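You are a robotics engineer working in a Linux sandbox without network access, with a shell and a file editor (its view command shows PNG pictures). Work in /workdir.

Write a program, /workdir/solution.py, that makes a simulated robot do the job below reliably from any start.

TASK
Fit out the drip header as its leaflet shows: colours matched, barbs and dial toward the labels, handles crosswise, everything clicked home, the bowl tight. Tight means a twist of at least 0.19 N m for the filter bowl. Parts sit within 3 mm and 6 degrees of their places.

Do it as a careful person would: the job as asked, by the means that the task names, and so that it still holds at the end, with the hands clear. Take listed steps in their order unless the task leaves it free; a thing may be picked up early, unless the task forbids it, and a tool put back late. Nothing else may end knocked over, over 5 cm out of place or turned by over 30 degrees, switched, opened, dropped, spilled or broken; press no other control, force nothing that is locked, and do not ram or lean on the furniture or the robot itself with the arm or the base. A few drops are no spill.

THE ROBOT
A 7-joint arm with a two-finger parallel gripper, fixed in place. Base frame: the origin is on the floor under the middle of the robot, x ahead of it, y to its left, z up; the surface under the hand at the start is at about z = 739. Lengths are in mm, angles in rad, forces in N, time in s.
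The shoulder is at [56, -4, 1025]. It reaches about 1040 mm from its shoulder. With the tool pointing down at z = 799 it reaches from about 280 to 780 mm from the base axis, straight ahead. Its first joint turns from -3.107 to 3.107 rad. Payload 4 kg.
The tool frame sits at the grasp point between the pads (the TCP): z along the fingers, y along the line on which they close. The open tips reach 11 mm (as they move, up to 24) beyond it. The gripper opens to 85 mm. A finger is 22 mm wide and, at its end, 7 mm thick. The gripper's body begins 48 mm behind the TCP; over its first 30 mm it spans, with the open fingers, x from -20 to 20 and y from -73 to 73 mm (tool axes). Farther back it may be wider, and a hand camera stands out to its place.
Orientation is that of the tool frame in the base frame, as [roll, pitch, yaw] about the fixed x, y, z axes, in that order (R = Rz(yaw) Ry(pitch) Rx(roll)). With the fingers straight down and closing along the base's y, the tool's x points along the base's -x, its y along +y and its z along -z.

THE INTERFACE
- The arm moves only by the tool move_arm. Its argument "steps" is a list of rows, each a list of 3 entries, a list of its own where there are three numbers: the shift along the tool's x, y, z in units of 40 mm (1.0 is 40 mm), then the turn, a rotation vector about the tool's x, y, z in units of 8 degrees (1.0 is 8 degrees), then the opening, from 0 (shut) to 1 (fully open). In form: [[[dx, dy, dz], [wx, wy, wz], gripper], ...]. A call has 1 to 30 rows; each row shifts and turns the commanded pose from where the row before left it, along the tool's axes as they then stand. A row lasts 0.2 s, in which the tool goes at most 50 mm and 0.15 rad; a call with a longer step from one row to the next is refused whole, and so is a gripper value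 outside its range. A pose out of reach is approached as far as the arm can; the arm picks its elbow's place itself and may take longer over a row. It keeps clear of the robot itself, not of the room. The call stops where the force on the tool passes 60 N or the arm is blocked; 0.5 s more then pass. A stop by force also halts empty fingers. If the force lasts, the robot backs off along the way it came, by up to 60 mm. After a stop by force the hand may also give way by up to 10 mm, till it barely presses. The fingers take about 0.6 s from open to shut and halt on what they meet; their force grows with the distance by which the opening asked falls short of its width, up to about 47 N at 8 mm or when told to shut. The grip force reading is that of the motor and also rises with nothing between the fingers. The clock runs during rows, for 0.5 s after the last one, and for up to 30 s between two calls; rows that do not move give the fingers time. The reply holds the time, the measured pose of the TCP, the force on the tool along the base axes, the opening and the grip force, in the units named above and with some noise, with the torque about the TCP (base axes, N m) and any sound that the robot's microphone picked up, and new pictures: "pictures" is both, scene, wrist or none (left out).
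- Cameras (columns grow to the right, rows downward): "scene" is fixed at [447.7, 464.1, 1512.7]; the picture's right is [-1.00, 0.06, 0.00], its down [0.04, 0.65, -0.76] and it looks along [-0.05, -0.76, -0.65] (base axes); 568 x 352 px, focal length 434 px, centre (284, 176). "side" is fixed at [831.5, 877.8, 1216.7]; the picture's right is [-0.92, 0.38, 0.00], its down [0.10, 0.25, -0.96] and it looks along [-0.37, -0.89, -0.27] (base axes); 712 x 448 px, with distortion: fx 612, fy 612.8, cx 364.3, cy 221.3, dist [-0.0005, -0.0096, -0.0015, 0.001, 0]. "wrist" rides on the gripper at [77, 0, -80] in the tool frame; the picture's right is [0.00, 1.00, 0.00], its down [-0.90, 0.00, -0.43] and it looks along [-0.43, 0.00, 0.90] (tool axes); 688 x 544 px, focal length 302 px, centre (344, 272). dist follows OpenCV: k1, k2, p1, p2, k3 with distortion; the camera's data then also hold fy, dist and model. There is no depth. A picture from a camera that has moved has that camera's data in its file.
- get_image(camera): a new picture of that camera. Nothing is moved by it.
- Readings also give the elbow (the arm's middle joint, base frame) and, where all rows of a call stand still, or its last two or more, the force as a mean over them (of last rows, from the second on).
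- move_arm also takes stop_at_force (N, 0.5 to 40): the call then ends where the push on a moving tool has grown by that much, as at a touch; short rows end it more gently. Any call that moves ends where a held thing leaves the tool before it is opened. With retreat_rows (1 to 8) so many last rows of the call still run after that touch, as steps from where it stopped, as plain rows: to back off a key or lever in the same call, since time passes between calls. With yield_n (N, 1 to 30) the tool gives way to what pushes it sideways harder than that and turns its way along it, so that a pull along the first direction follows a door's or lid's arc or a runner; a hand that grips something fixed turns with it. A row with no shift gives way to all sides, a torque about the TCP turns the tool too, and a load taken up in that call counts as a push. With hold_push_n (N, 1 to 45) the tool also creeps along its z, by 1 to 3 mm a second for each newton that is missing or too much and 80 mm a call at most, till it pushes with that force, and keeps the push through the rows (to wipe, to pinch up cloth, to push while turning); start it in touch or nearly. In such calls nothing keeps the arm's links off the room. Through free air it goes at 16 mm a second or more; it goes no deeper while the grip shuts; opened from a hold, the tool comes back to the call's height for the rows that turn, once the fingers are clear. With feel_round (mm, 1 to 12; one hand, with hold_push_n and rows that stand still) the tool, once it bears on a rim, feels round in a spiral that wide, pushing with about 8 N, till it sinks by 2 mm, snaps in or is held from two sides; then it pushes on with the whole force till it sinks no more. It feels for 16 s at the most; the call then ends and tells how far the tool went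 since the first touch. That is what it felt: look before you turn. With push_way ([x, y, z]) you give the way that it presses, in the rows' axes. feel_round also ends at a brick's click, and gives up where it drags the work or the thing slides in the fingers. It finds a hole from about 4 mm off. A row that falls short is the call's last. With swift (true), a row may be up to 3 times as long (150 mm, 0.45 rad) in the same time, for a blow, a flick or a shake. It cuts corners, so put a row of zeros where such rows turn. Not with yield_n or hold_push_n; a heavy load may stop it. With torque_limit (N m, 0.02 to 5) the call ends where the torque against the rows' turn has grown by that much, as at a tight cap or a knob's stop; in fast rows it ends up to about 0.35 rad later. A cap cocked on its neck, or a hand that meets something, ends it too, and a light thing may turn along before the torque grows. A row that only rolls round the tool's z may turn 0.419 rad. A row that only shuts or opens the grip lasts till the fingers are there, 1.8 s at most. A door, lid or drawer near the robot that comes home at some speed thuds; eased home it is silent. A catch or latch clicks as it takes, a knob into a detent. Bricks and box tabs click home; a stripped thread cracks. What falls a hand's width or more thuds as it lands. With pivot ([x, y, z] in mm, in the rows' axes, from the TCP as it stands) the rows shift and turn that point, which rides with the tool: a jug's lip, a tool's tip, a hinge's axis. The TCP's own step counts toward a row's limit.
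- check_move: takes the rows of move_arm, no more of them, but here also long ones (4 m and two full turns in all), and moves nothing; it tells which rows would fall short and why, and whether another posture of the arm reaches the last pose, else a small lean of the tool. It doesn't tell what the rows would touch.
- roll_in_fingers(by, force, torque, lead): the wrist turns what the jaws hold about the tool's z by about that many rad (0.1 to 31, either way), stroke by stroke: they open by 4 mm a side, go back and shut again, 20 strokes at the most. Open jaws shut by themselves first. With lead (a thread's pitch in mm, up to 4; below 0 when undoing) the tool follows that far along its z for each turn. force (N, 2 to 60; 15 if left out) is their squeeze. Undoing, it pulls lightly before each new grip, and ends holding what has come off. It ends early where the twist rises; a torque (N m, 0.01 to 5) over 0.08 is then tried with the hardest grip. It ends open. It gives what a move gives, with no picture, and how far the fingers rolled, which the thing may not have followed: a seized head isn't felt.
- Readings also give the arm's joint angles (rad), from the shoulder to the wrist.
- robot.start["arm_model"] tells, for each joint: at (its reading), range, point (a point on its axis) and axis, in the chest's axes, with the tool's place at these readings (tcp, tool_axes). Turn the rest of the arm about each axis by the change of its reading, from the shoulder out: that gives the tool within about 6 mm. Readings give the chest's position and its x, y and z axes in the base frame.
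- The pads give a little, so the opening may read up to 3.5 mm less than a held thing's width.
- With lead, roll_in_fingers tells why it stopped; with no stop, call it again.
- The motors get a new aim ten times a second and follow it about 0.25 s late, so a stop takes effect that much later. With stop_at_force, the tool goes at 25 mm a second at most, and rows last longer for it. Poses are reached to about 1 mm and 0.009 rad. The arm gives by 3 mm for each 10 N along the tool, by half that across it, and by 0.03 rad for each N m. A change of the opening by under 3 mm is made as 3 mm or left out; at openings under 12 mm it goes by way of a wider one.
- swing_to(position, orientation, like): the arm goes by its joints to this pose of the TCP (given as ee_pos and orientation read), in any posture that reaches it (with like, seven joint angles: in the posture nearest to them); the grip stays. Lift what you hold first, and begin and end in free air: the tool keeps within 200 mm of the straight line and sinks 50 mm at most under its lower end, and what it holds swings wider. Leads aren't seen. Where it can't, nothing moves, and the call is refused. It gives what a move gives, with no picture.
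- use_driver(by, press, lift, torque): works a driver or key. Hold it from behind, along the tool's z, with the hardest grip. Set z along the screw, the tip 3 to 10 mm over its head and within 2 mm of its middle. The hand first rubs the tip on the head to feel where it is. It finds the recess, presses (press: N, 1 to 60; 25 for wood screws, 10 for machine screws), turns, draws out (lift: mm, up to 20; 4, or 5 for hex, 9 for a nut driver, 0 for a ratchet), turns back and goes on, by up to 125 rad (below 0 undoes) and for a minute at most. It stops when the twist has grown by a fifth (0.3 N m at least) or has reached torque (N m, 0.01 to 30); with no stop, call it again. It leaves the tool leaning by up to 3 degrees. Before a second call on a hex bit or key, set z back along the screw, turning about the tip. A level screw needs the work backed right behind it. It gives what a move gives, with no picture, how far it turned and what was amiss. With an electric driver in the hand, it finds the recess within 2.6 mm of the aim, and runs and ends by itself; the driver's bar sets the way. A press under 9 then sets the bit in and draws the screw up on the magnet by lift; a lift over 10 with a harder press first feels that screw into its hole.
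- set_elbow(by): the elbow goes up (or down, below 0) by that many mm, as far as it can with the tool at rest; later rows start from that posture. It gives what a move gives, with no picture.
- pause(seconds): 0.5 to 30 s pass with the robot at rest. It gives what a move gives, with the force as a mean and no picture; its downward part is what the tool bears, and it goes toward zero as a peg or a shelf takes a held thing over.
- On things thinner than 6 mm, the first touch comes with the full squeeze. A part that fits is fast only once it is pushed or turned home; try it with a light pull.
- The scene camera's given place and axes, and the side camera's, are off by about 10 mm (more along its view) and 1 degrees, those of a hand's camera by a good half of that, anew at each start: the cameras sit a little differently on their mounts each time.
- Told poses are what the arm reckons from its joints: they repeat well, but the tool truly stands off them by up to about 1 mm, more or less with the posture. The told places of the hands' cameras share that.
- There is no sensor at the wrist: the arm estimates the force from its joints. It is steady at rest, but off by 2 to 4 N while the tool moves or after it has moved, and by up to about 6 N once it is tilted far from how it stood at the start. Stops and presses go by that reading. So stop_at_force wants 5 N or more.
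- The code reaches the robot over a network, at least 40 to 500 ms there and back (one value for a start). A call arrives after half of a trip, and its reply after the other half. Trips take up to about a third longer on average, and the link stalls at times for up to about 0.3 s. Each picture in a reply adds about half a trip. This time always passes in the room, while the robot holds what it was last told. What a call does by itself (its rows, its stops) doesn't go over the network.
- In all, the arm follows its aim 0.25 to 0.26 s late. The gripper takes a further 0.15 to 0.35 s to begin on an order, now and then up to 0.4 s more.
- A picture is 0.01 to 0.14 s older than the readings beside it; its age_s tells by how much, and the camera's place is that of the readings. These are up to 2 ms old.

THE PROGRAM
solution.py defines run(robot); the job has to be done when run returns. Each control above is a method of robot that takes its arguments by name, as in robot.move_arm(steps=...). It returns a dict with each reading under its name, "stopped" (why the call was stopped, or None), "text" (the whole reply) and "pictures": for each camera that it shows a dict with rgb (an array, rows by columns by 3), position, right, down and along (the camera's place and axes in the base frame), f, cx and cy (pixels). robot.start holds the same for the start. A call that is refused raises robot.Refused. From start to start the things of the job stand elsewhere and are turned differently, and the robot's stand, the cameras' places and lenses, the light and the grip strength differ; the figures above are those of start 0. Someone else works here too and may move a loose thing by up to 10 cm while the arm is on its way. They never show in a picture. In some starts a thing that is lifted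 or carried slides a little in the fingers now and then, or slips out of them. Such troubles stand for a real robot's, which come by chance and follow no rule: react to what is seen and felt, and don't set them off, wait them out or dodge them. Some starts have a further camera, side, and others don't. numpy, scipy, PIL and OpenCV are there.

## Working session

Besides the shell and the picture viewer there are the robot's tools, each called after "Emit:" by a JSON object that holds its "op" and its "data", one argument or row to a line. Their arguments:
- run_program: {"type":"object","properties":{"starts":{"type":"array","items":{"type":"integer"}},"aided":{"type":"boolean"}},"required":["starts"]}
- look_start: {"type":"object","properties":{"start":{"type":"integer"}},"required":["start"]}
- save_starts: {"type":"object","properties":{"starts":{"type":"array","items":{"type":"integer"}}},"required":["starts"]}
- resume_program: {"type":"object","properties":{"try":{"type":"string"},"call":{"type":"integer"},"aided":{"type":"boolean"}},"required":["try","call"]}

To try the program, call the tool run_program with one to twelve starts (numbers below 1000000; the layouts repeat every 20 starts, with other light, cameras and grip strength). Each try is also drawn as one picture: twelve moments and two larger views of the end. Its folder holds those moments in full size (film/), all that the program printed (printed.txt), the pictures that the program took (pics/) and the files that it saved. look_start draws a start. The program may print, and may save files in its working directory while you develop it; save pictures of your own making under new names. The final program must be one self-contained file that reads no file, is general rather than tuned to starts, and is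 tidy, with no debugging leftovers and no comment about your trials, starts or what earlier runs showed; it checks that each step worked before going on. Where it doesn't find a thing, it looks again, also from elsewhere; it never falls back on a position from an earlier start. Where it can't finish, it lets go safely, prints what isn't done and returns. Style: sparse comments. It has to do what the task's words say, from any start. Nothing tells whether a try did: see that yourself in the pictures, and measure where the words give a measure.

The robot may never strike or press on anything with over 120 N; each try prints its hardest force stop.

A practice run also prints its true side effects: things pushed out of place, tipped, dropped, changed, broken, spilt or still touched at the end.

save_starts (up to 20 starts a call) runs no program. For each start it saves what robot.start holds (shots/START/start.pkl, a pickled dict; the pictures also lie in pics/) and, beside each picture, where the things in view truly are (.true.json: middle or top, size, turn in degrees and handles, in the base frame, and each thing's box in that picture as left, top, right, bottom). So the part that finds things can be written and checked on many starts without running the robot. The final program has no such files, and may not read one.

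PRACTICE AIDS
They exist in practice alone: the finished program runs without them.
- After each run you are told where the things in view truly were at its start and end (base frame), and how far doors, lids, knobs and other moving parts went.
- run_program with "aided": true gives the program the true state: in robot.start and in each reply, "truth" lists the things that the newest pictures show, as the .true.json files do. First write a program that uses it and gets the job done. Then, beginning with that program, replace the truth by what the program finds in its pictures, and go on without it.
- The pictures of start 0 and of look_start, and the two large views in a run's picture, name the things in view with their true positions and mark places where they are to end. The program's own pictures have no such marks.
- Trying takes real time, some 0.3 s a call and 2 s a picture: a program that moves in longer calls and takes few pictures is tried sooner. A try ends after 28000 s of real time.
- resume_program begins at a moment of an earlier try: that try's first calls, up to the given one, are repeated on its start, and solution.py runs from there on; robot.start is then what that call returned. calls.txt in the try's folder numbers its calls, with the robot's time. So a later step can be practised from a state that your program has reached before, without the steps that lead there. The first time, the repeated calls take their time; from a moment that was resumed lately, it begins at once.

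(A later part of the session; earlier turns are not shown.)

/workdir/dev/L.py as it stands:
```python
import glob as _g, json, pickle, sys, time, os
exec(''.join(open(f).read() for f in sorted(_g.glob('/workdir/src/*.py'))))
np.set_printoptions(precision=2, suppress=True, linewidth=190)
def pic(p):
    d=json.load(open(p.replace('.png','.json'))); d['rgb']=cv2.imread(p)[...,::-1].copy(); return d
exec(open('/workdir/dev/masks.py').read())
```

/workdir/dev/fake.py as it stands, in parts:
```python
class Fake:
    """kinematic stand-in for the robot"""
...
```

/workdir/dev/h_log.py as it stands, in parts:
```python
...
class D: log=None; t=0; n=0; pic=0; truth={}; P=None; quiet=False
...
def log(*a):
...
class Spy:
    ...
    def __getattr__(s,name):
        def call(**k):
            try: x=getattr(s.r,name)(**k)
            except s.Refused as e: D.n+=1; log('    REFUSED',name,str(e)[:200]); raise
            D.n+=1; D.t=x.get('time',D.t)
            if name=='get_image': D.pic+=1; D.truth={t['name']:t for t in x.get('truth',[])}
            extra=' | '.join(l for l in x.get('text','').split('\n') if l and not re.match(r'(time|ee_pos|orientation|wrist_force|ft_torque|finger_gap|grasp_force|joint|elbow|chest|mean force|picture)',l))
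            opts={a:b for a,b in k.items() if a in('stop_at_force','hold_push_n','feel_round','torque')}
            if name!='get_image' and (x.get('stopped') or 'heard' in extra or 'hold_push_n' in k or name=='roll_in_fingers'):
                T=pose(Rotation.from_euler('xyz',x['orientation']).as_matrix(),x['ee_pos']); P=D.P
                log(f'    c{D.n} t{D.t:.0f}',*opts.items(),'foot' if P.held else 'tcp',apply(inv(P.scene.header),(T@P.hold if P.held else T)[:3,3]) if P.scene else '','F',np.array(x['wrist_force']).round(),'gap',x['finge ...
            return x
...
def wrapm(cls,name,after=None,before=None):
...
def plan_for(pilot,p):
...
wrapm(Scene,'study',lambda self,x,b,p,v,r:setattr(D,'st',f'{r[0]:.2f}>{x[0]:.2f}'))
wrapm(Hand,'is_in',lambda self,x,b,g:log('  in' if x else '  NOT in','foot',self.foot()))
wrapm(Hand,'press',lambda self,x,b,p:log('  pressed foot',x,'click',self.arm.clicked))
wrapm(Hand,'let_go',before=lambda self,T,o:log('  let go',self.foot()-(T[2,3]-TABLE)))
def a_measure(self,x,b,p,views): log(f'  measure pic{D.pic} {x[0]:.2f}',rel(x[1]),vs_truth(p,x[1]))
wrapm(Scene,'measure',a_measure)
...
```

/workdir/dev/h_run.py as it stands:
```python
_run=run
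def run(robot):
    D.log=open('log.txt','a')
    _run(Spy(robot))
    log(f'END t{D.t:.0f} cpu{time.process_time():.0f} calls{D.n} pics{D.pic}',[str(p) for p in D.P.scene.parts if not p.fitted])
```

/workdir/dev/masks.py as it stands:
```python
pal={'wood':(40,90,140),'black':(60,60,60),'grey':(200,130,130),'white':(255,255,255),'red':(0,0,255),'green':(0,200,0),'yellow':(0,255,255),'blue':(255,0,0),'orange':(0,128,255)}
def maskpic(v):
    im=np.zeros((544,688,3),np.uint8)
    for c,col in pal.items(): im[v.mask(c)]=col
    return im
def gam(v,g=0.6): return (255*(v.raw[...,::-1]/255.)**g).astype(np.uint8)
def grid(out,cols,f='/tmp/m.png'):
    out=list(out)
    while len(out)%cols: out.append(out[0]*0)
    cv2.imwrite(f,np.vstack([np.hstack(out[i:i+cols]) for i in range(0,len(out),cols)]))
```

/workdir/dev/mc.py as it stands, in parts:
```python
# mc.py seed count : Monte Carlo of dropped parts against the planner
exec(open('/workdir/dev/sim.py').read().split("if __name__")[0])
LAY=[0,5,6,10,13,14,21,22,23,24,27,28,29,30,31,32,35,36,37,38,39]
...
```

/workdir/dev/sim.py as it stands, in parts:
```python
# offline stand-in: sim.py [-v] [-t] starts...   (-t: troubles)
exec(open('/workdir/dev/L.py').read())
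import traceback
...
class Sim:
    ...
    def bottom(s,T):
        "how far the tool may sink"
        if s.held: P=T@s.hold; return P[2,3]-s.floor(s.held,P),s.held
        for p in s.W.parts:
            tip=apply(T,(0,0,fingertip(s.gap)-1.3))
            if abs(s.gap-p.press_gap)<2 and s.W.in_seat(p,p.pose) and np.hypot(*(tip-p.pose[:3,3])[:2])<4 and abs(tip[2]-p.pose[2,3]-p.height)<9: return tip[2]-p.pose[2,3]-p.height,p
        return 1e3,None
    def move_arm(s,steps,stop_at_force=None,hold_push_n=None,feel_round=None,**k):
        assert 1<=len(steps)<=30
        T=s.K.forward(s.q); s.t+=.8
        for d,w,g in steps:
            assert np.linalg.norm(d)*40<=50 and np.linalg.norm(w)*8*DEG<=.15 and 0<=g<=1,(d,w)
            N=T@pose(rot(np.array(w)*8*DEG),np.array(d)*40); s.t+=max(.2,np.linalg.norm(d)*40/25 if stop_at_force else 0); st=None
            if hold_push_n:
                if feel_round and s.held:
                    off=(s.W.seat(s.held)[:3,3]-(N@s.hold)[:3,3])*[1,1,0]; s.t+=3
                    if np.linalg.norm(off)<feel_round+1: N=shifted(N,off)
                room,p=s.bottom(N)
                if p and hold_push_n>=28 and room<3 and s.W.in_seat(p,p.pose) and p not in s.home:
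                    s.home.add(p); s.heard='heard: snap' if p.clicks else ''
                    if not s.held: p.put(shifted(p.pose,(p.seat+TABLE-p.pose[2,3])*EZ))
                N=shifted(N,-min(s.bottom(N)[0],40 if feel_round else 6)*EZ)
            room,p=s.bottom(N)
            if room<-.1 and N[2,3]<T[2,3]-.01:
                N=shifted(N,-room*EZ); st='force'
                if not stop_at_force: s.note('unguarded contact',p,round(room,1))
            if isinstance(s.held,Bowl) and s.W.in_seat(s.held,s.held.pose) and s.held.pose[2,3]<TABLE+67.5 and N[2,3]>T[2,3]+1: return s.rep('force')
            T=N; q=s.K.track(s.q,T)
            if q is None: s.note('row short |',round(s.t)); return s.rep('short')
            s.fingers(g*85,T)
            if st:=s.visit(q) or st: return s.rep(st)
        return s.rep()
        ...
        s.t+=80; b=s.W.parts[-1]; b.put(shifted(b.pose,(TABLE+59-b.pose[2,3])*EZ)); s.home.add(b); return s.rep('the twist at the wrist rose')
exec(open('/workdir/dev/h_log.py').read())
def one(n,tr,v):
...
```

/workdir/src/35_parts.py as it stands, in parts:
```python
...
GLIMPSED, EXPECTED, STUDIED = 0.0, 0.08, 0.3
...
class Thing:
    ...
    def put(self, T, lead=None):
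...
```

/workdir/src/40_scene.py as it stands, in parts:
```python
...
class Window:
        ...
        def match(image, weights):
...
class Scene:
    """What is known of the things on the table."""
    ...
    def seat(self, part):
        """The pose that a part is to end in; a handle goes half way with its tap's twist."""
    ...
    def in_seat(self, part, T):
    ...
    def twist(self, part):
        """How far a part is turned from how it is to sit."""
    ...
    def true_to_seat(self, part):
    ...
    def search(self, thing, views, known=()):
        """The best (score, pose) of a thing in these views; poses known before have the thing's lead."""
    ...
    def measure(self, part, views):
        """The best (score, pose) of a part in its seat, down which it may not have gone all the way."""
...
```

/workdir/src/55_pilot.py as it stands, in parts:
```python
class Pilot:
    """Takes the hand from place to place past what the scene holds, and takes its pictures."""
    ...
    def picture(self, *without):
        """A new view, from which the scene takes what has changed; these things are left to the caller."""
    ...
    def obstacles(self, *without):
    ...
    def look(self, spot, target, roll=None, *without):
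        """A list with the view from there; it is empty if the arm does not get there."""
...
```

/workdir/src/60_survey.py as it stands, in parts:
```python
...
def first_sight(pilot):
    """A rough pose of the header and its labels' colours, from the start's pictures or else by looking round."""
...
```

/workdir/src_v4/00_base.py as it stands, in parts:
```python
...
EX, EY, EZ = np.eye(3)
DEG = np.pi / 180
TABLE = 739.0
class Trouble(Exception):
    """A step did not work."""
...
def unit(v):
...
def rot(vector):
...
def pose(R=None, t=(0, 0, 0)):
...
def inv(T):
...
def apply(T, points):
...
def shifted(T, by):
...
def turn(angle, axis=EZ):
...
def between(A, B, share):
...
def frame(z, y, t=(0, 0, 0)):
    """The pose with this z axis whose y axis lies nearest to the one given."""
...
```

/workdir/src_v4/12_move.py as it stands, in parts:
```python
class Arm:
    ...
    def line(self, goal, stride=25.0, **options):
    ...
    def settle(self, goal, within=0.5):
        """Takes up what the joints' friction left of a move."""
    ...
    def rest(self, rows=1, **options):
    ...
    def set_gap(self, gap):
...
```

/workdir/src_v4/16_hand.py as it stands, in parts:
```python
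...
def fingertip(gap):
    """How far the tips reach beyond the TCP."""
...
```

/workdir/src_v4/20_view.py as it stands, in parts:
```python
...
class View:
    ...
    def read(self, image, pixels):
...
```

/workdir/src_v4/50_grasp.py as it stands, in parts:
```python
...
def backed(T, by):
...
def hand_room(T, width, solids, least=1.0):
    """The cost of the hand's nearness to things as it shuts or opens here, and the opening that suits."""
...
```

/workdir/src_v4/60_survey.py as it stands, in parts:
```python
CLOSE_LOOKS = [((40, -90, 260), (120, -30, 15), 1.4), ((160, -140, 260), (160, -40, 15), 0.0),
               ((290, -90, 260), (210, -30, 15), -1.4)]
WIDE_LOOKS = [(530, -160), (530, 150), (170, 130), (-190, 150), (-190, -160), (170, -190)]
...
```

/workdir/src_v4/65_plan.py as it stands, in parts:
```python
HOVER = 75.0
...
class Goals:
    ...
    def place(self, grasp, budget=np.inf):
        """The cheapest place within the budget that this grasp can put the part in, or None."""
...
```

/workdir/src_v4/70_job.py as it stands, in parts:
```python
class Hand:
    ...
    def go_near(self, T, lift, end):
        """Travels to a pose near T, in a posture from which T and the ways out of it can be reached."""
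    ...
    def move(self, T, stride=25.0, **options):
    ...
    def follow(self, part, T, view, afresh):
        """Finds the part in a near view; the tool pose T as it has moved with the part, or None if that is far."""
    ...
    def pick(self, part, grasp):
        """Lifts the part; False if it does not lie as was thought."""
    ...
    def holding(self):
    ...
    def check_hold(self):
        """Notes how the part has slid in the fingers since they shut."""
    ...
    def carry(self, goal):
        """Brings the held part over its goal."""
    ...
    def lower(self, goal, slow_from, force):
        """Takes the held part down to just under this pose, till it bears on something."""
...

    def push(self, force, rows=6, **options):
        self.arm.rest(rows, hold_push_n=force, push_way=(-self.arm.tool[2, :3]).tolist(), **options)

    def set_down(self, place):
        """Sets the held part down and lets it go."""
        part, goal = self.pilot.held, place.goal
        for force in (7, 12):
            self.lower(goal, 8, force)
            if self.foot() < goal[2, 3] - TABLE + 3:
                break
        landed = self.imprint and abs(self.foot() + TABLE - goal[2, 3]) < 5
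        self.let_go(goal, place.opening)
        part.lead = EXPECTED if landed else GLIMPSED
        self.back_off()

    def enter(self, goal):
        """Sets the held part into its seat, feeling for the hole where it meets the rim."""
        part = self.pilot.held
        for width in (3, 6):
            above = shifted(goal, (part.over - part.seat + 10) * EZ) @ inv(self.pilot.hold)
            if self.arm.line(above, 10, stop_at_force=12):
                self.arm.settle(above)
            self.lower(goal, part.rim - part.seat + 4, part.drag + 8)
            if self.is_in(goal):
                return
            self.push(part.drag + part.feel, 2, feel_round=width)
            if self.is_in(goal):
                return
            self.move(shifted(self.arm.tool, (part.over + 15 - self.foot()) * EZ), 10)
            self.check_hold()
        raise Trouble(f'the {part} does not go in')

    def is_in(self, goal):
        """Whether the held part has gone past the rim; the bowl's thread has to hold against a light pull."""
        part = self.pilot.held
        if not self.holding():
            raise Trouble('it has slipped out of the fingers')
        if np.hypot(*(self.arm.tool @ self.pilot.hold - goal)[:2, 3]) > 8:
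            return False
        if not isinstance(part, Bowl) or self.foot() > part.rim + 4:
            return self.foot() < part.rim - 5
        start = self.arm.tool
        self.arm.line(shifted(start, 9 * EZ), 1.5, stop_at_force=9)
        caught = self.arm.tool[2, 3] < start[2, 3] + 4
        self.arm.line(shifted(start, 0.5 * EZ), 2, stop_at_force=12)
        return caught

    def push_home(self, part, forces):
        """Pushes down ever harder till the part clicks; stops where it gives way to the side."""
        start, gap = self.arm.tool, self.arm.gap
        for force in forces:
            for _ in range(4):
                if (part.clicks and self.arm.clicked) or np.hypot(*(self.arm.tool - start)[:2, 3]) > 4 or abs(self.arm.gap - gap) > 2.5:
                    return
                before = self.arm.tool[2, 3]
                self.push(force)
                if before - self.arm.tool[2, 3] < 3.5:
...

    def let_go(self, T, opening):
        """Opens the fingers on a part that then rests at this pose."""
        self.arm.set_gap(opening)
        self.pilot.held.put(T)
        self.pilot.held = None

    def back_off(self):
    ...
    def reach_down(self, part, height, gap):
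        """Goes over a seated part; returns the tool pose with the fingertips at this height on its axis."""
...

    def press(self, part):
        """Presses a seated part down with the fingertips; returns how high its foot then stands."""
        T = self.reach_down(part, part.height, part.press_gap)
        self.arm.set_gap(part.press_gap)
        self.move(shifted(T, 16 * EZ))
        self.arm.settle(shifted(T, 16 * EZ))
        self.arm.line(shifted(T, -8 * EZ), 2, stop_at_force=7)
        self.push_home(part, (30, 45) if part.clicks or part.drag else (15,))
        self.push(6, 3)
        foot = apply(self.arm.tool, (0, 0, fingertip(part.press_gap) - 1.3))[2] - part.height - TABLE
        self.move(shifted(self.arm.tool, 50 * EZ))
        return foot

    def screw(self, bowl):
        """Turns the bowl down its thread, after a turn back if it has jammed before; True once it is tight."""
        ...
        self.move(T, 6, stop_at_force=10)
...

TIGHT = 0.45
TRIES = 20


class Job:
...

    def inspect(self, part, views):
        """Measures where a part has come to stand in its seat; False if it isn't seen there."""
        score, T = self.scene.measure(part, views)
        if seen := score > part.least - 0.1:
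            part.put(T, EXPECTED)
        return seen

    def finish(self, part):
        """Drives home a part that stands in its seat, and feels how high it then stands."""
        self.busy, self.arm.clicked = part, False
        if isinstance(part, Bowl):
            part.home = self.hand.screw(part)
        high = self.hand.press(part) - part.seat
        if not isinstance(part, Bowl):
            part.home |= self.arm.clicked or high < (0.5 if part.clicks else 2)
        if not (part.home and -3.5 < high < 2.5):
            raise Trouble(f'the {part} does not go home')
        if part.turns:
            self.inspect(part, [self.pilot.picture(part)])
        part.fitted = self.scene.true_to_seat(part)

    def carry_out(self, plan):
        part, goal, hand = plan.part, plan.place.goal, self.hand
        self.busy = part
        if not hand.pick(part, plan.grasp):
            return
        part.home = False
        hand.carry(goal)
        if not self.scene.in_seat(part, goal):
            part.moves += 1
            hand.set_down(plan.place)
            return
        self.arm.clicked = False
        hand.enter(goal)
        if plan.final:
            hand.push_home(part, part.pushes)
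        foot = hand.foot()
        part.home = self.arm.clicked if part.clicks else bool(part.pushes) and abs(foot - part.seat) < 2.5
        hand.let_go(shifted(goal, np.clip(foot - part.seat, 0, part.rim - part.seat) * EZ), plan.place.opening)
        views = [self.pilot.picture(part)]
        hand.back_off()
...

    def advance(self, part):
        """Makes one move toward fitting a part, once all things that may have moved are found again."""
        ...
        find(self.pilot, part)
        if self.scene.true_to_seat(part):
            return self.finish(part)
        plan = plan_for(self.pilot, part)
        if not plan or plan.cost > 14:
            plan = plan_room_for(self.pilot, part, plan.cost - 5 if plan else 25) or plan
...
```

```bash
cd /workdir; python3 - <<'E'
import re,glob,collections
R=collections.defaultdict(list)
for f in glob.glob('/workdir/runs/01[123]_start*/log.txt'):
    for b in open(f).read().split('## ')[1:]:
        m=re.search(r'pressed foot (\S+) click (\w+)',b)
        if m: R[b.split(' c')[0].split()[-1] if 'cartridge' not in b.split('\n')[0] else 'cart',m.group(2)].append(float(m.group(1)))
for k,v in R.items(): print(k,sorted(v))
E
python3 - <<'E'
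def sub(f,a,b):
    s=open(f).read(); assert s.count(a)==1,(f,a,s.count(a)); open(f,'w').write(s.replace(a,b))
def cut(f,a,z,b):
    s=open(f).read(); i=s.index(a); j=s.index(z,i); open(f,'w').write(s[:i]+b+s[j:])
F='/workdir/src/70_job.py'
cut(F,'    def push(self, force','    def set_down','''    def down(self):
        return (-self.arm.tool[2, :3]).tolist()

    def push(self, force):
        """Pushes straight down. The loaded arm bends outward, so the rows take the tool as far inward."""
        arm, held = self.arm, min(force, 45)
        T = shifted(arm.tool, 0.11 * (held - arm.force[2]) * unit((self.model.shoulder - arm.tool[:3, 3]) * [1, 1, 0]))
        arm.follow([between(arm.tool, T, 0.5)] + [T] * 5, hold_push_n=held, push_way=self.down())
        if force > held:
            arm.line(shifted(arm.tool, -0.6 * (force - held) * EZ), 1)

''')
cut(F,'        for width in (3, 6):','    def let_go','''        for width in (3, 6):
            above = shifted(goal, (part.over - part.seat + 10) * EZ) @ inv(self.pilot.hold)
            if self.arm.line(above, 10, stop_at_force=12):
                self.arm.settle(above)
            self.lower(goal, part.rim - part.seat + 4, part.drag + 8)
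            if self.is_in(goal, part.depths[0]):
                return
            self.arm.rest(2, hold_push_n=part.drag + part.feel, push_way=self.down(), feel_round=width)
            if self.is_in(goal, part.depths[1]):
                return
            self.push(5)
            self.move(shifted(self.arm.tool, (part.over + 15 - self.foot()) * EZ), 10)
            self.check_hold()
        raise Trouble(f'the {part} does not go in')

    def is_in(self, goal, depth):
        if not self.holding():
            raise Trouble('it has slipped out of the fingers')
        return np.hypot(*(self.arm.tool @ self.pilot.hold - goal)[:2, 3]) < 8 and self.foot() < self.pilot.held.rim - depth

    def push_home(self, part, forces):
        """Pushes down ever harder till the part clicks or something gives way, and eases off again."""
        start, gap = self.arm.tool, self.arm.gap

        def over():
            return ((part.clicks and self.arm.clicked) or np.hypot(*(self.arm.tool - start)[:2, 3]) > 4
                    or abs(self.arm.gap - gap) > 2.5 or (self.pilot.held and self.foot() < part.seat - 4))

        for force in forces:
            for _ in range(4):
                before = self.arm.tool[2, 3]
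                if not over():
                    self.push(force)
                if before - self.arm.tool[2, 3] < 3.5:
                    break
        self.push(5)

''')
cut(F,'    def press(self, part)','    def screw','''    def press(self, part, extra):
        """Presses a seated part down with the fingertips; returns how high its foot then stands."""
        T = self.reach_down(part, part.height - part.stem, part.press_gap)
        self.arm.set_gap(part.press_gap)
        self.move(shifted(T, 20 * EZ))
        self.arm.settle(shifted(T, 20 * EZ))
        self.arm.line(shifted(T, -8 * EZ), 2, stop_at_force=7)
        self.push_home(part, [force + extra for force in part.presses])
        foot = apply(self.arm.tool, (0, 0, fingertip(part.press_gap) - 1.3))[2] - part.height + part.stem - TABLE
        self.move(shifted(self.arm.tool, 50 * EZ))
        return foot

    def slip_over(self, T, opening):
        """Brings the open fingers round a seated part."""
        self.arm.opening = opening / 85
        self.go_near(T, HOVER, backed(T, HOVER))
        self.move(backed(T, 35))
        self.move(T, 6, stop_at_force=10)
        self.arm.settle(T)

    def straighten(self, cartridge, force):
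        """Sets a cartridge upright in its bore by gripping it one way and then the other, and pushes it down."""
        tip = apply(self.scene.seat(cartridge), (0, 0, cartridge.rim - cartridge.seat + 6))
        T = backed(frame(-EZ, np.cross(tip - self.model.shoulder, EZ), tip), fingertip(14))
        self.slip_over(T @ turn(-np.pi / 4) @ turn(np.pi / 4), 30)
        self.arm.set_gap(0)
        self.arm.set_gap(30)
        T = T @ turn(np.pi / 2)
        self.move(T)
        self.arm.settle(T)
        self.arm.set_gap(0)
        if gripped := self.arm.gap > 8:
            self.push_home(cartridge, [force])
        self.arm.set_gap(30)
        self.back_off()
        if not gripped:
            raise Trouble(f'the {cartridge} is not in its seat')

    def square(self, part, grasp, angle):
        """Turns a seated part about its axis."""
        T = part.pose @ grasp.approach
        opening = hand_room(T, grasp.width, self.pilot.obstacles(part))[1]
        self.slip_over(T, opening)
        self.arm.set_gap(0)
        self.arm.line(part.pose @ turn(angle) @ inv(part.pose) @ self.arm.tool, torque_limit=0.5)
        self.arm.set_gap(opening)
        part.put(part.pose @ turn(angle))

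'''.replace('T @ turn(-np.pi / 4) @ turn(np.pi / 4)','T'))
cut(F,'    def inspect(self','    def advance','''    def inspect(self, part, views):
        """Measures how a part stands in its seat, from straight above as well where its turn matters."""
        if part.turns:
            top = apply(self.scene.header, (part.x, 0, 110))
            views = views + self.pilot.look(top + 160 * EZ, top, None, part)
        score, T = self.scene.measure(part, views)
        if score > part.least - 0.1:
            part.put(T, EXPECTED)
        elif not (part.home and part.clicks):
            raise Trouble(f'the {part} is not seen in its seat')

    def leave(self, part):
        """Takes the open hand off a part in its seat, and judges whether it is fitted."""
        views = [self.pilot.picture(part)]
        self.hand.back_off()
        self.inspect(part, views + [self.pilot.picture(part)])
        part.fitted = part.home and self.scene.true_to_seat(part) and part.pose[2, 3] - TABLE < part.seat + 3.5

    def finish(self, part):
        """Drives home a part that stands in its seat, harder each time, and feels how high it then stands."""
        self.busy, self.arm.clicked, extra = part, False, 4 * part.stalls
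        if isinstance(part, Bowl):
            part.home = self.hand.screw(part)
        elif isinstance(part, Cartridge):
            self.hand.straighten(part, 28 + extra)
        high = self.hand.press(part, extra) - part.seat
        if part.clicks:
            part.home |= self.arm.clicked or (high < 0.5 and part.stalls == STALLS - 1)
        elif not isinstance(part, Bowl):
            part.home = high < 1.7 + 0.3 * part.stalls
        if not (part.home and -3.5 < high < 2.5):
            part.stalls = min(part.stalls + 1, STALLS - (isinstance(part, Bowl) and part.home))
            raise Trouble(f'the {part} does not go home')
        if part.turns:
            self.inspect(part, [self.pilot.picture(part)])
        else:
            part.put(self.scene.seat(part))
        part.fitted = self.scene.true_to_seat(part)

    def square(self, plan):
        self.busy = part = plan.part
        part.stalls += 1
        self.hand.square(part, plan.grasp, -self.scene.twist(part))
        self.leave(part)

    def carry_out(self, plan):
        part, goal, hand = plan.part, plan.place.goal, self.hand
        self.busy = part
        if not hand.pick(part, plan.grasp):
            return
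        part.home, part.stalls = False, 0
        hand.carry(goal)
        if not self.scene.in_seat(part, goal):
            part.moves += 1
            hand.set_down(plan.place)
            return
        self.arm.clicked = False
        hand.enter(goal)
        hand.push_home(part, part.pushes if plan.final else ())
        high = hand.foot() - part.seat
        part.home = self.arm.clicked if part.clicks else isinstance(part, Pack) and abs(high) < 2.5
        hand.let_go(shifted(goal, np.clip(high, 0, part.rim - part.seat) * EZ), plan.place.opening)
        self.leave(part)

''')
sub(F,'''        if self.scene.true_to_seat(part):
            return self.finish(part)
        plan = plan_for(self.pilot, part)
''','''        seated = self.scene.in_seat(part, part.pose) and part.stalls < STALLS
        if seated and self.scene.true_to_seat(part):
            return self.finish(part)
        plan = plan_for(self.pilot, part)
        if seated and plan and plan.final and abs(self.scene.twist(part)) < 30 * DEG:
            return self.square(plan)
''')
sub(F,"TRIES = 20\n","TRIES, STALLS = 20, 3  # moves for one part, and attempts to set it right before it is taken out again\n")
E
python3 - <<'E'
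f='/workdir/dev/h_log.py'; s=open(f).read()
s=s.replace("log('    REFUSED',name,str(e)[:200])","log('    REFUSED',name,str(e)[:30],*([D.P.arm.joints.round(2).tolist(),np.round(k['like'],2).tolist()] if name=='swing_to' else []))")
s=s.replace("wrapm(Hand,'is_in',lambda self,x,b,g:","wrapm(Hand,'is_in',lambda self,x,b,g,d:").replace("wrapm(Hand,'press',lambda self,x,b,p:","wrapm(Hand,'press',lambda self,x,b,p,e:")
s=s.replace("def a_measure(","wrapm(Hand,'square',before=lambda self,p,g,a:log('  SQUARE',a/DEG))\ndef a_measure(")
s=s.replace("'feel_round','torque')","'feel_round','torque','torque_limit')")
open(f,'w').write(s)
E
sed -n 1,12p dev/build.py
```

```text
('spine', 'True') [58.6]
('tap', 'True') [58.2, 58.4, 58.4, 58.6, 58.6, 58.8, 58.8, 58.9, 58.9, 59.0, 59.0, 59.0, 59.1, 59.2]
('tap', 'False') [58.7, 58.7, 58.8, 59.7, 59.8, 59.9, 60.0, 60.0]
('bowl', 'False') [58.1, 58.5, 58.7, 58.8, 59.0, 59.1, 59.1, 59.2]
('spine', 'False') [58.6, 58.8, 58.8, 59.0]
('cart', 'False') [59.4, 59.6, 59.7, 59.7, 59.7, 60.0, 62.0, 62.3, 62.5, 62.6, 62.8, 62.9, 63.2, 63.3, 63.3, 64.0, 64.1, 64.6]
import sys,glob
# build.py [harness.py ...] : concatenates src into solution.py
s=''.join(open(f).read() for f in sorted(glob.glob('/workdir/src/*.py')))
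for h in sys.argv[1:]: s+='\n\n'+open(h).read()
open('/workdir/solution.py','w').write(s)
```

```bash
cd /workdir; python3 - <<'E'
import re,glob,collections
for f in sorted(glob.glob('/workdir/runs/01[123]_start*/log.txt')):
    B=open(f).read().split('## ')[1:]
    for i,b in enumerate(B):
        m=re.search(r'pressed foot (\S+) click False',b)
        if m and re.match(r'(\w+ tap|spine)',b):
            name=b.split(' c')[0]
            prev=[x for x in B[:i] if x.split(' c')[0]==name]
            hist=[('S' if 'snap' in x else '')+('P' if 'pressed' in x else '')+('I' if '  in foot' in x else '')+('T' if 'TROUBLE' in x else '') for x in prev]
            nxt=[('S' if 'snap' in x else '')+('P' if 'pressed' in x else '')+('I' if '  in foot' in x else '') for x in B[i+1:] if x.split(' c')[0]==name]
            print(f.split('/')[-2],name,m.group(1),hist[-4:],'then',nxt[:4],re.findall(r'h\S* ?\(?.*?F \[(.*?)\]',b)[-3:])
E
```

```text
011_start14 spine 58.6 ['SI'] then [] ['-7.  4. 30.', '-11.   6.  45.', '-2.  2. 10.']
013_start51 yellow tap 59.8 ['', '', 'I'] then ['P', 'SP', 'I', 'P'] ['-4.  1. 30.', '-9.  2. 45.', '0. 1. 8.']
013_start51 yellow tap 59.9 ['', '', 'I', 'PT'] then ['SP', 'I', 'P', 'P'] ['-3. -1. 31.', '-9.  0. 45.', '-0. -1.  8.']
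013_start51 yellow tap 59.7 ['PT', 'PT', 'SP', 'I'] then ['P', 'SP', 'I', 'SP'] ['-8.  0. 31.', '-12.   1.  45.', '-3. -0. 10.']
013_start51 yellow tap 60.0 ['PT', 'SP', 'I', 'PT'] then ['SP', 'I', 'SP'] ['-5.  1. 29.', '-11.   2.  46.', '-1.  1. 11.']
013_start51 spine 59.0 ['SI'] then [] ['-6. -3. 31.', '-10.  -4.  45.', '-2. -1. 10.']
013_start55 yellow tap 60.0 ['T', '', '', 'I'] then ['SP'] ['-4. -1. 31.', '-8. -1. 44.', '-1. -0.  8.']
013_start56 red tap 58.8 ['', 'I', 'SP', 'SI'] then [] ['-8.  5. 30.', '-13.   8.  45.', '-2.  0. 10.']
013_start56 green tap 58.7 ['', '', 'SI'] then [] ['-7.  7. 30.', '-12.  11.  45.', '-2.  2.  9.']
013_start56 yellow tap 58.7 ['', '', 'SI'] then [] ['-7.  9. 31.', '-11.  13.  46.', '-2.  3. 10.']
013_start56 spine 58.8 ['SI'] then [] ['-8.  4. 30.', '-13.   6.  45.', '-2.  0. 11.']
013_start59 spine 58.8 ['SI'] then [] ['-6. -4. 30.', '-10.  -6.  45.', '-1. -2.  9.']
```

```bash
cd /workdir; sed -i 's/abs(tip\[2\]-p.pose\[2,3\]-p.height)<9: return tip\[2\]-p.pose\[2,3\]-p.height,p/abs(tip[2]-p.pose[2,3]-p.height+p.stem)<9: return tip[2]-p.pose[2,3]-p.height+p.stem,p/' dev/sim.py; export OMP_NUM_THREADS=1; (timeout 550 python3 dev/sim.py 10 5 > /tmp/a.txt 2>&1 &  timeout 550 python3 dev/sim.py -t 30 23 > /tmp/b.txt 2>&1; wait); cat /tmp/a.txt /tmp/b.txt | cut -c1-700; cat > /tmp/s58.py <<'E'
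exec(open('/workdir/dev/L.py').read()); exec(open('/workdir/dev/fake.py').read().replace('n%20','n'))
r=Fake(58); P=Pilot(r); H,col=first_sight(P); P.scene=Scene(H,col); P.picture=lambda *a:print('  pic')
for spot,target,roll in CLOSE_LOOKS+WIDE_LOOKS: P.look(apply(H,spot),apply(H,target),roll)
print(r.log)
E
python3 /tmp/s58.py | tail -1
```

```text
== 10 t1128 cpu53 pics140 BAD ['red tap', 'green tap', 'yellow tap'] {'pressed': 5} ['hand hits fixed | -0.2 t 316', 'red tap hits fixed | -13.5 t 318', 'red tap hits red cartridge | -17.4 t 318', 'hand hits fixed | -0.8 t 319', 'red tap hits fixed | -13.5 t 319', 'red tap hits red cartridge | -17.4 t 319', 'hand hits fixed | -0.8 t 319', 'red tap hits fixed | -13.5 t 319', 'red tap hits red cartridge | -17.4 t 319', 'hand hits fixed | -0.8 t 319', 'red tap hits fixed | -13.5 t 319', 'red tap hits red cartridge | -17.4 t 319']
== 5 t1092 cpu49 pics136 BAD ['red tap', 'green tap', 'yellow tap'] {'pressed': 5} ['red tap hits fixed | -13.5 t 333', 'red tap hits red cartridge | -17.5 t 333', 'red tap hits fixed | -13.5 t 333', 'red tap hits red cartridge | -17.5 t 333', 'red tap hits fixed | -13.5 t 333', 'red tap hits red cartridge | -17.5 t 333', 'red tap hits fixed | -13.5 t 333', 'red tap hits red cartridge | -17.5 t 333', 'red tap hits fixed | -13.5 t 333', 'red tap hits red cartridge | -17.5 t 333', 'green tap hits fixed | -13.5 t 410', 'green tap hits green cartridge | -17.4 t 410']
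== 30 t1121 cpu55 pics143 BAD ['red tap', 'green tap', 'yellow tap'] {'pressed': 5, 'update': 1, 'STUDY': 1} ['MOVED blue cartridge', 'hand hits fixed | -0.3 t 335', 'red tap hits fixed | -13.4 t 337', 'red tap hits red cartridge | -17.4 t 337', 'hand hits fixed | -0.8 t 337', 'red tap hits fixed | -13.4 t 337', 'red tap hits red cartridge | -17.4 t 337', 'hand hits fixed | -0.8 t 337', 'red tap hits fixed | -13.4 t 337', 'red tap hits red cartridge | -17.4 t 337', 'hand hits fixed | -0.8 t 337', 'red tap hits fixed | -13.4 t 337']
== 23 t1135 cpu59 pics144 BAD ['red tap', 'green tap', 'yellow tap'] {'pressed': 5, 'not picked': 1, 'STUDY': 1, 'SLID': 1} ['MOVED green cartridge', 'red tap hits fixed | -13.9 t 350', 'red tap hits red cartridge | -17.4 t 350', 'red tap hits fixed | -13.9 t 351', 'red tap hits red cartridge | -17.4 t 351', 'red tap hits fixed | -13.9 t 351', 'red tap hits red cartridge | -17.4 t 351', 'red tap hits fixed | -13.9 t 351', 'red tap hits red cartridge | -17.4 t 351', 'red tap hits fixed | -13.9 t 351', 'red tap hits red cartridge | -17.4 t 351', 'green tap hits fixed | -13.9 t 418']
['S4.1', 'r14', 'S1.2', 'S0.8', 'S0.8', 'S1.7', 'S0.8', 'r10', 'r1', 'S0.9', 'r2', 'r8', 'r11']
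```

```bash
cd /workdir; python3 - <<'E'
f='/workdir/dev/sim.py'; s=open(f).read()
s=s.replace("            N=T@pose(rot(np.array(w)*8*DEG),np.array(d)*40);","            if hold_push_n: d=[0,0,0]\n            N=T@pose(rot(np.array(w)*8*DEG),np.array(d)*40);")
open(f,'w').write(s)
E
export OMP_NUM_THREADS=1; (timeout 550 python3 dev/sim.py 10 5 > /tmp/a.txt 2>&1 &  timeout 550 python3 dev/sim.py -t 30 23 > /tmp/b.txt 2>&1; wait); cat /tmp/a.txt /tmp/b.txt | cut -c1-500; python3 dev/build.py dev/h_log.py dev/h_run.py
```

```text
== 10 t1127 cpu49 pics140 ok {'pressed': 5} []
== 5 t1092 cpu49 pics136 ok {'pressed': 5} []
== 30 t1121 cpu52 pics143 ok {'pressed': 5, 'update': 1, 'STUDY': 1} ['MOVED blue cartridge']
== 23 t1133 cpu57 pics144 ok {'pressed': 5, 'not picked': 1, 'STUDY': 1, 'SLID': 1} ['MOVED green cartridge']
```

Emit:
{"op": "run_program", "data": {
  "starts": [58,60,61,62,63,64],
  "aided": true
}}

```text
start 58: the program ran to its end; ended at 1338 s after 822 calls; force stops 0; side effects: none; picture: runs/021_start58/film.png
truly, at the start (base frame, mm): filter disc pack middle [676.0, 444.0, 771.0], turned 168.0 degrees; red flow cartridge middle [523.0, -126.0, 755.0], turned 3.0 degrees; green flow cartridge middle [386.0, 102.0, 755.0], turned -109.0 degrees; yellow flow cartridge middle [707.0, -249.0, 755.0], turned 4.0 degrees; blue flow cartridge middle [710.0, -104.0, 755.0], turned 29.0 degrees; filter spine middle [348.0, 519.0, 791.0], turned -102.0 degrees; filter bowl middle [517.0, 456.0, 766.0], turned -175.0 degrees; pressure gauge middle [359.0, 214.0, 750.0], turned -136.0 degrees; red line tap middle [315.0, -10.0, 753.0], turned 143.0 degrees; red tap handle middle [626.0, -221.0, 747.0], turned -103.0 degrees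; green line tap middle [345.0, -298.0, 753.0], turned 44.0 degrees; green tap handle middle [611.0, -49.0, 747.0], turned 158.0 degrees; yellow line tap middle [586.0, 69.0, 753.0], turned 104.0 degrees; yellow tap handle middle [361.0, -117.0, 747.0], turned -26.0 degrees; blue line tap middle [542.0, -203.0, 753.0], turned 88.0 degrees; blue tap handle middle [615.0, -287.0, 747.0], turned -127.0 degrees
truly, at the end (base frame, mm): filter disc pack middle [514.0, 351.0, 841.0], turned -172.0 degrees; red flow cartridge middle [513.0, 218.0, 813.0], turned 48.0 degrees; green flow cartridge middle [513.0, 154.0, 813.0], turned -110.0 degrees; yellow flow cartridge middle [513.0, 89.0, 813.0], turned 33.0 degrees; blue flow cartridge middle [513.0, 26.0, 813.0], turned 41.0 degrees; filter spine middle [513.0, 350.0, 843.0], turned -116.0 degrees; filter bowl middle [513.0, 350.0, 851.0], turned 121.0 degrees; pressure gauge middle [513.0, 282.0, 832.0], turned 90.0 degrees; red line tap middle [503.0, 218.0, 828.0], turned -89.0 degrees; red tap handle middle [513.0, 218.0, 858.0], turned 91.0 degrees; green line tap middle [502.0, 154.0, 828.0], turned -90.0 degrees; green tap handle middle [513.0, 154.0, 858.0], turned -89.0 degrees; yellow line tap middle [503.0, 90.0, 828.0], turned -89.0 degrees; yellow tap handle middle [513.0, 90.0, 858.0], turned 91.0 degrees; blue line tap middle [502.0, 26.0, 828.0], turned -90.0 degrees; blue tap handle middle [513.0, 26.0, 858.0], turned -90.0 degrees
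blue tap: there is no free way there
gauge: it has turned in the fingers
The drip header is fitted out.

start 60: the program ran to its end; ended at 1604 s after 833 calls; force stops 0; side effects: none; picture: runs/021_start60/film.png
truly, at the start (base frame, mm): filter disc pack middle [336.0, -152.0, 771.0], turned -140.0 degrees; red flow cartridge middle [237.0, -597.0, 755.0], turned 155.0 degrees; green flow cartridge middle [241.0, -787.0, 755.0], turned 57.0 degrees; yellow flow cartridge middle [282.0, -332.0, 755.0], turned -163.0 degrees; blue flow cartridge middle [405.0, -573.0, 755.0], turned -20.0 degrees; filter spine middle [717.0, 3.0, 791.0], turned -135.0 degrees; filter bowl middle [632.0, -289.0, 766.0], turned 62.0 degrees; pressure gauge middle [369.0, -170.0, 773.0], turned -34.0 degrees; red line tap middle [294.0, -254.0, 753.0], turned 168.0 degrees; red tap handle middle [210.0, -639.0, 747.0], turned -101.0 degrees; green line tap middle [26.0, -664.0, 753.0], turned -163.0 degrees; green tap handle middle [494.0, -480.0, 747.0], turned 39.0 degrees; yellow line tap middle [280.0, -679.0, 753.0], turned -49.0 degrees; yellow tap handle middle [345.0, -543.0, 747.0], turned 140.0 degrees; blue line tap middle [129.0, -375.0, 753.0], turned 146.0 degrees; blue tap handle middle [378.0, -617.0, 747.0], turned -102.0 degrees
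truly, at the end (base frame, mm): filter disc pack middle [576.0, -221.0, 841.0], turned -95.0 degrees; red flow cartridge middle [482.0, -315.0, 813.0], turned -147.0 degrees; green flow cartridge middle [436.0, -360.0, 813.0], turned -10.0 degrees; yellow flow cartridge middle [392.0, -406.0, 813.0], turned -150.0 degrees; blue flow cartridge middle [346.0, -450.0, 813.0], turned 13.0 degrees; filter spine middle [575.0, -221.0, 843.0], turned -163.0 degrees; filter bowl middle [575.0, -221.0, 851.0], turned 87.0 degrees; pressure gauge middle [527.0, -269.0, 832.0], turned -135.0 degrees; red line tap middle [474.0, -307.0, 828.0], turned -134.0 degrees; red tap handle middle [482.0, -314.0, 858.0], turned 46.0 degrees; green line tap middle [429.0, -352.0, 828.0], turned -134.0 degrees; green tap handle middle [436.0, -360.0, 858.0], turned 45.0 degrees; yellow line tap middle [384.0, -398.0, 828.0], turned -134.0 degrees; yellow tap handle middle [391.0, -405.0, 858.0], turned 45.0 degrees; blue line tap middle [339.0, -443.0, 828.0], turned -135.0 degrees; blue tap handle middle [346.0, -450.0, 858.0], turned -136.0 degrees
green tap: the green tap has slid too far in the fingers
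disc pack: the arm stopped on its way: stopped in row 8: the held thing left the tool; the commanded pose is now the measured one
The drip header is fitted out.

start 61: the program ran to its end; ended at 1242 s after 737 calls; force stops 0; side effects: none; picture: runs/021_start61/film.png
truly, at the start (base frame, mm): filter disc pack middle [600.0, 23.0, 771.0], turned 22.0 degrees; red flow cartridge middle [625.0, -240.0, 755.0], turned 67.0 degrees; green flow cartridge middle [401.0, -20.0, 755.0], turned -31.0 degrees; yellow flow cartridge middle [539.0, -379.0, 755.0], turned -82.0 degrees; blue flow cartridge middle [610.0, -284.0, 755.0], turned 95.0 degrees; filter spine middle [512.0, 348.0, 791.0], turned -95.0 degrees; filter bowl middle [611.0, 292.0, 766.0], turned 94.0 degrees; pressure gauge middle [400.0, 424.0, 750.0], turned 84.0 degrees; red line tap middle [596.0, -340.0, 753.0], turned 91.0 degrees; red tap handle middle [562.0, -569.0, 747.0], turned 148.0 degrees; green line tap middle [627.0, -427.0, 753.0], turned -90.0 degrees; green tap handle middle [373.0, -304.0, 747.0], turned 152.0 degrees; yellow line tap middle [613.0, -113.0, 753.0], turned 70.0 degrees; yellow tap handle middle [757.0, -293.0, 747.0], turned 148.0 degrees; blue line tap middle [245.0, -366.0, 753.0], turned -66.0 degrees; blue tap handle middle [521.0, -431.0, 747.0], turned -155.0 degrees
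truly, at the end (base frame, mm): filter disc pack middle [514.0, 151.0, 841.0], turned 69.0 degrees; red flow cartridge middle [513.0, 18.0, 813.0], turned 124.0 degrees; green flow cartridge middle [514.0, -46.0, 813.0], turned -26.0 degrees; yellow flow cartridge middle [514.0, -110.0, 813.0], turned -103.0 degrees; blue flow cartridge middle [513.0, -174.0, 813.0], turned 109.0 degrees; filter spine middle [513.0, 150.0, 843.0], turned -111.0 degrees; filter bowl middle [513.0, 150.0, 851.0], turned 158.0 degrees; pressure gauge middle [513.0, 82.0, 832.0], turned -90.0 degrees; red line tap middle [503.0, 18.0, 828.0], turned -90.0 degrees; red tap handle middle [513.0, 18.0, 858.0], turned 90.0 degrees; green line tap middle [503.0, -46.0, 828.0], turned -89.0 degrees; green tap handle middle [513.0, -46.0, 858.0], turned 90.0 degrees; yellow line tap middle [502.0, -110.0, 828.0], turned -90.0 degrees; yellow tap handle middle [513.0, -110.0, 858.0], turned 90.0 degrees; blue line tap middle [503.0, -174.0, 828.0], turned -89.0 degrees; blue tap handle middle [513.0, -174.0, 858.0], turned 91.0 degrees
The drip header is fitted out.

start 62: the program ran to its end; ended at 1319 s after 817 calls; force stops 0; side effects: none; picture: runs/021_start62/film.png
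truly, at the start (base frame, mm): filter disc pack middle [543.0, -429.0, 771.0], turned 165.0 degrees; red flow cartridge middle [271.0, -573.0, 755.0], turned -103.0 degrees; green flow cartridge middle [-22.0, -499.0, 755.0], turned 104.0 degrees; yellow flow cartridge middle [129.0, -454.0, 755.0], turned 161.0 degrees; blue flow cartridge middle [251.0, -418.0, 755.0], turned -68.0 degrees; filter spine middle [613.0, -12.0, 791.0], turned -106.0 degrees; filter bowl middle [656.0, -205.0, 766.0], turned 160.0 degrees; pressure gauge middle [806.0, -280.0, 750.0], turned -51.0 degrees; red line tap middle [208.0, -783.0, 753.0], turned 43.0 degrees; red tap handle middle [51.0, -439.0, 747.0], turned 119.0 degrees; green line tap middle [26.0, -708.0, 753.0], turned -19.0 degrees; green tap handle middle [140.0, -398.0, 747.0], turned -49.0 degrees; yellow line tap middle [382.0, -756.0, 753.0], turned -127.0 degrees; yellow tap handle middle [201.0, -389.0, 747.0], turned -147.0 degrees; blue line tap middle [203.0, -669.0, 753.0], turned -79.0 degrees; blue tap handle middle [280.0, -252.0, 747.0], turned -128.0 degrees
truly, at the end (base frame, mm): filter disc pack middle [541.0, -257.0, 841.0], turned -154.0 degrees; red flow cartridge middle [447.0, -350.0, 813.0], turned -74.0 degrees; green flow cartridge middle [402.0, -396.0, 813.0], turned 162.0 degrees; yellow flow cartridge middle [356.0, -441.0, 813.0], turned 176.0 degrees; blue flow cartridge middle [311.0, -486.0, 813.0], turned -68.0 degrees; filter spine middle [540.0, -256.0, 843.0], turned -138.0 degrees; filter bowl middle [540.0, -256.0, 851.0], turned 108.0 degrees; pressure gauge middle [492.0, -305.0, 832.0], turned -134.0 degrees; red line tap middle [439.0, -342.0, 828.0], turned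 -135.0 degrees; red tap handle middle [446.0, -350.0, 858.0], turned -135.0 degrees; green line tap middle [394.0, -388.0, 828.0], turned -135.0 degrees; green tap handle middle [401.0, -395.0, 858.0], turned -135.0 degrees; yellow line tap middle [348.0, -433.0, 828.0], turned -134.0 degrees; yellow tap handle middle [356.0, -440.0, 858.0], turned -134.0 degrees; blue line tap middle [303.0, -478.0, 828.0], turned -136.0 degrees; blue tap handle middle [311.0, -486.0, 858.0], turned -134.0 degrees
green tap: the arm stopped: stopped in row 3: the held thing left the tool; the commanded pose is now the measured one
The drip header is fitted out.

start 63: the program ran to its end; ended at 1522 s after 817 calls; force stops 0; side effects: none; picture: runs/021_start63/film.png
truly, at the start (base frame, mm): filter disc pack middle [553.0, -456.0, 771.0], turned -97.0 degrees; red flow cartridge middle [315.0, -415.0, 755.0], turned 120.0 degrees; green flow cartridge middle [441.0, -565.0, 755.0], turned 64.0 degrees; yellow flow cartridge middle [337.0, -679.0, 755.0], turned 52.0 degrees; blue flow cartridge middle [285.0, -670.0, 755.0], turned -21.0 degrees; filter spine middle [648.0, -82.0, 791.0], turned -110.0 degrees; filter bowl middle [419.0, -185.0, 766.0], turned 73.0 degrees; pressure gauge middle [782.0, -32.0, 750.0], turned 124.0 degrees; red line tap middle [365.0, -630.0, 753.0], turned -118.0 degrees; red tap handle middle [25.0, -721.0, 747.0], turned -103.0 degrees; green line tap middle [309.0, -737.0, 753.0], turned 130.0 degrees; green tap handle middle [242.0, -712.0, 747.0], turned 145.0 degrees; yellow line tap middle [88.0, -430.0, 753.0], turned -159.0 degrees; yellow tap handle middle [358.0, -834.0, 747.0], turned -150.0 degrees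; blue line tap middle [488.0, -517.0, 753.0], turned 176.0 degrees; blue tap handle middle [162.0, -480.0, 747.0], turned 170.0 degrees
truly, at the end (base frame, mm): filter disc pack middle [575.0, -291.0, 841.0], turned -56.0 degrees; red flow cartridge middle [482.0, -386.0, 813.0], turned 120.0 degrees; green flow cartridge middle [437.0, -431.0, 813.0], turned 74.0 degrees; yellow flow cartridge middle [392.0, -476.0, 813.0], turned 51.0 degrees; filter spine middle [575.0, -292.0, 843.0], turned -125.0 degrees; filter bowl middle [575.0, -292.0, 851.0], turned 51.0 degrees; pressure gauge middle [527.0, -340.0, 832.0], turned -135.0 degrees; red line tap middle [474.0, -378.0, 828.0], turned -135.0 degrees; red tap handle middle [482.0, -385.0, 858.0], turned 45.0 degrees; green line tap middle [429.0, -423.0, 828.0], turned -134.0 degrees; green tap handle middle [436.0, -430.0, 858.0], turned 46.0 degrees; yellow line tap middle [384.0, -468.0, 828.0], turned -135.0 degrees; yellow tap handle middle [391.0, -476.0, 858.0], turned -134.0 degrees; blue line tap middle [339.0, -514.0, 828.0], turned -135.0 degrees; blue tap handle middle [346.0, -521.0, 858.0], turned 45.0 degrees; filter parts holder middle [635.0, -120.0, 749.0], turned -110.0 degrees
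The drip header is fitted out.

start 64: the program ran to its end; ended at 1681 s after 911 calls; force stops 0; side effects: none; picture: runs/021_start64/film.png
truly, at the start (base frame, mm): filter disc pack middle [361.0, 71.0, 771.0], turned -177.0 degrees; red flow cartridge middle [518.0, -486.0, 755.0], turned -177.0 degrees; green flow cartridge middle [595.0, -46.0, 755.0], turned -21.0 degrees; yellow flow cartridge middle [476.0, -536.0, 755.0], turned 80.0 degrees; blue flow cartridge middle [530.0, -269.0, 755.0], turned 112.0 degrees; filter spine middle [561.0, 287.0, 791.0], turned -60.0 degrees; filter bowl middle [555.0, 458.0, 766.0], turned 73.0 degrees; pressure gauge middle [403.0, 191.0, 750.0], turned -30.0 degrees; red line tap middle [630.0, -157.0, 753.0], turned 84.0 degrees; red tap handle middle [741.0, -178.0, 747.0], turned 23.0 degrees; green line tap middle [295.0, -226.0, 753.0], turned -165.0 degrees; green tap handle middle [300.0, -88.0, 747.0], turned 81.0 degrees; yellow line tap middle [702.0, -404.0, 753.0], turned 142.0 degrees; yellow tap handle middle [373.0, -46.0, 747.0], turned 20.0 degrees; blue line tap middle [291.0, -352.0, 753.0], turned 168.0 degrees; blue tap handle middle [388.0, -295.0, 747.0], turned -96.0 degrees
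truly, at the end (base frame, mm): filter disc pack middle [513.0, 151.0, 841.0], turned -153.0 degrees; red flow cartridge middle [514.0, 18.0, 813.0], turned -130.0 degrees; green flow cartridge middle [513.0, -46.0, 813.0], turned -19.0 degrees; yellow flow cartridge middle [514.0, -110.0, 813.0], turned -118.0 degrees; blue flow cartridge middle [514.0, -174.0, 813.0], turned 132.0 degrees; filter spine middle [513.0, 150.0, 843.0], turned -74.0 degrees; filter bowl middle [513.0, 150.0, 851.0], turned -148.0 degrees; pressure gauge middle [513.0, 82.0, 832.0], turned -90.0 degrees; red line tap middle [502.0, 18.0, 828.0], turned -90.0 degrees; red tap handle middle [513.0, 18.0, 858.0], turned 89.0 degrees; green line tap middle [503.0, -46.0, 828.0], turned -90.0 degrees; green tap handle middle [513.0, -46.0, 858.0], turned 90.0 degrees; yellow line tap middle [503.0, -110.0, 828.0], turned -89.0 degrees; yellow tap handle middle [513.0, -110.0, 858.0], turned -89.0 degrees; blue line tap middle [503.0, -174.0, 828.0], turned -89.0 degrees; blue tap handle middle [513.0, -174.0, 858.0], turned -88.0 degrees
yellow cartridge: the arm stopped on its way: stopped in row 12: the held thing left the tool; the commanded pose is now the measured one
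yellow tap: the arm stopped on its way: the held thing left the tool; the commanded pose is now the measured one
The drip header is fitted out.
```

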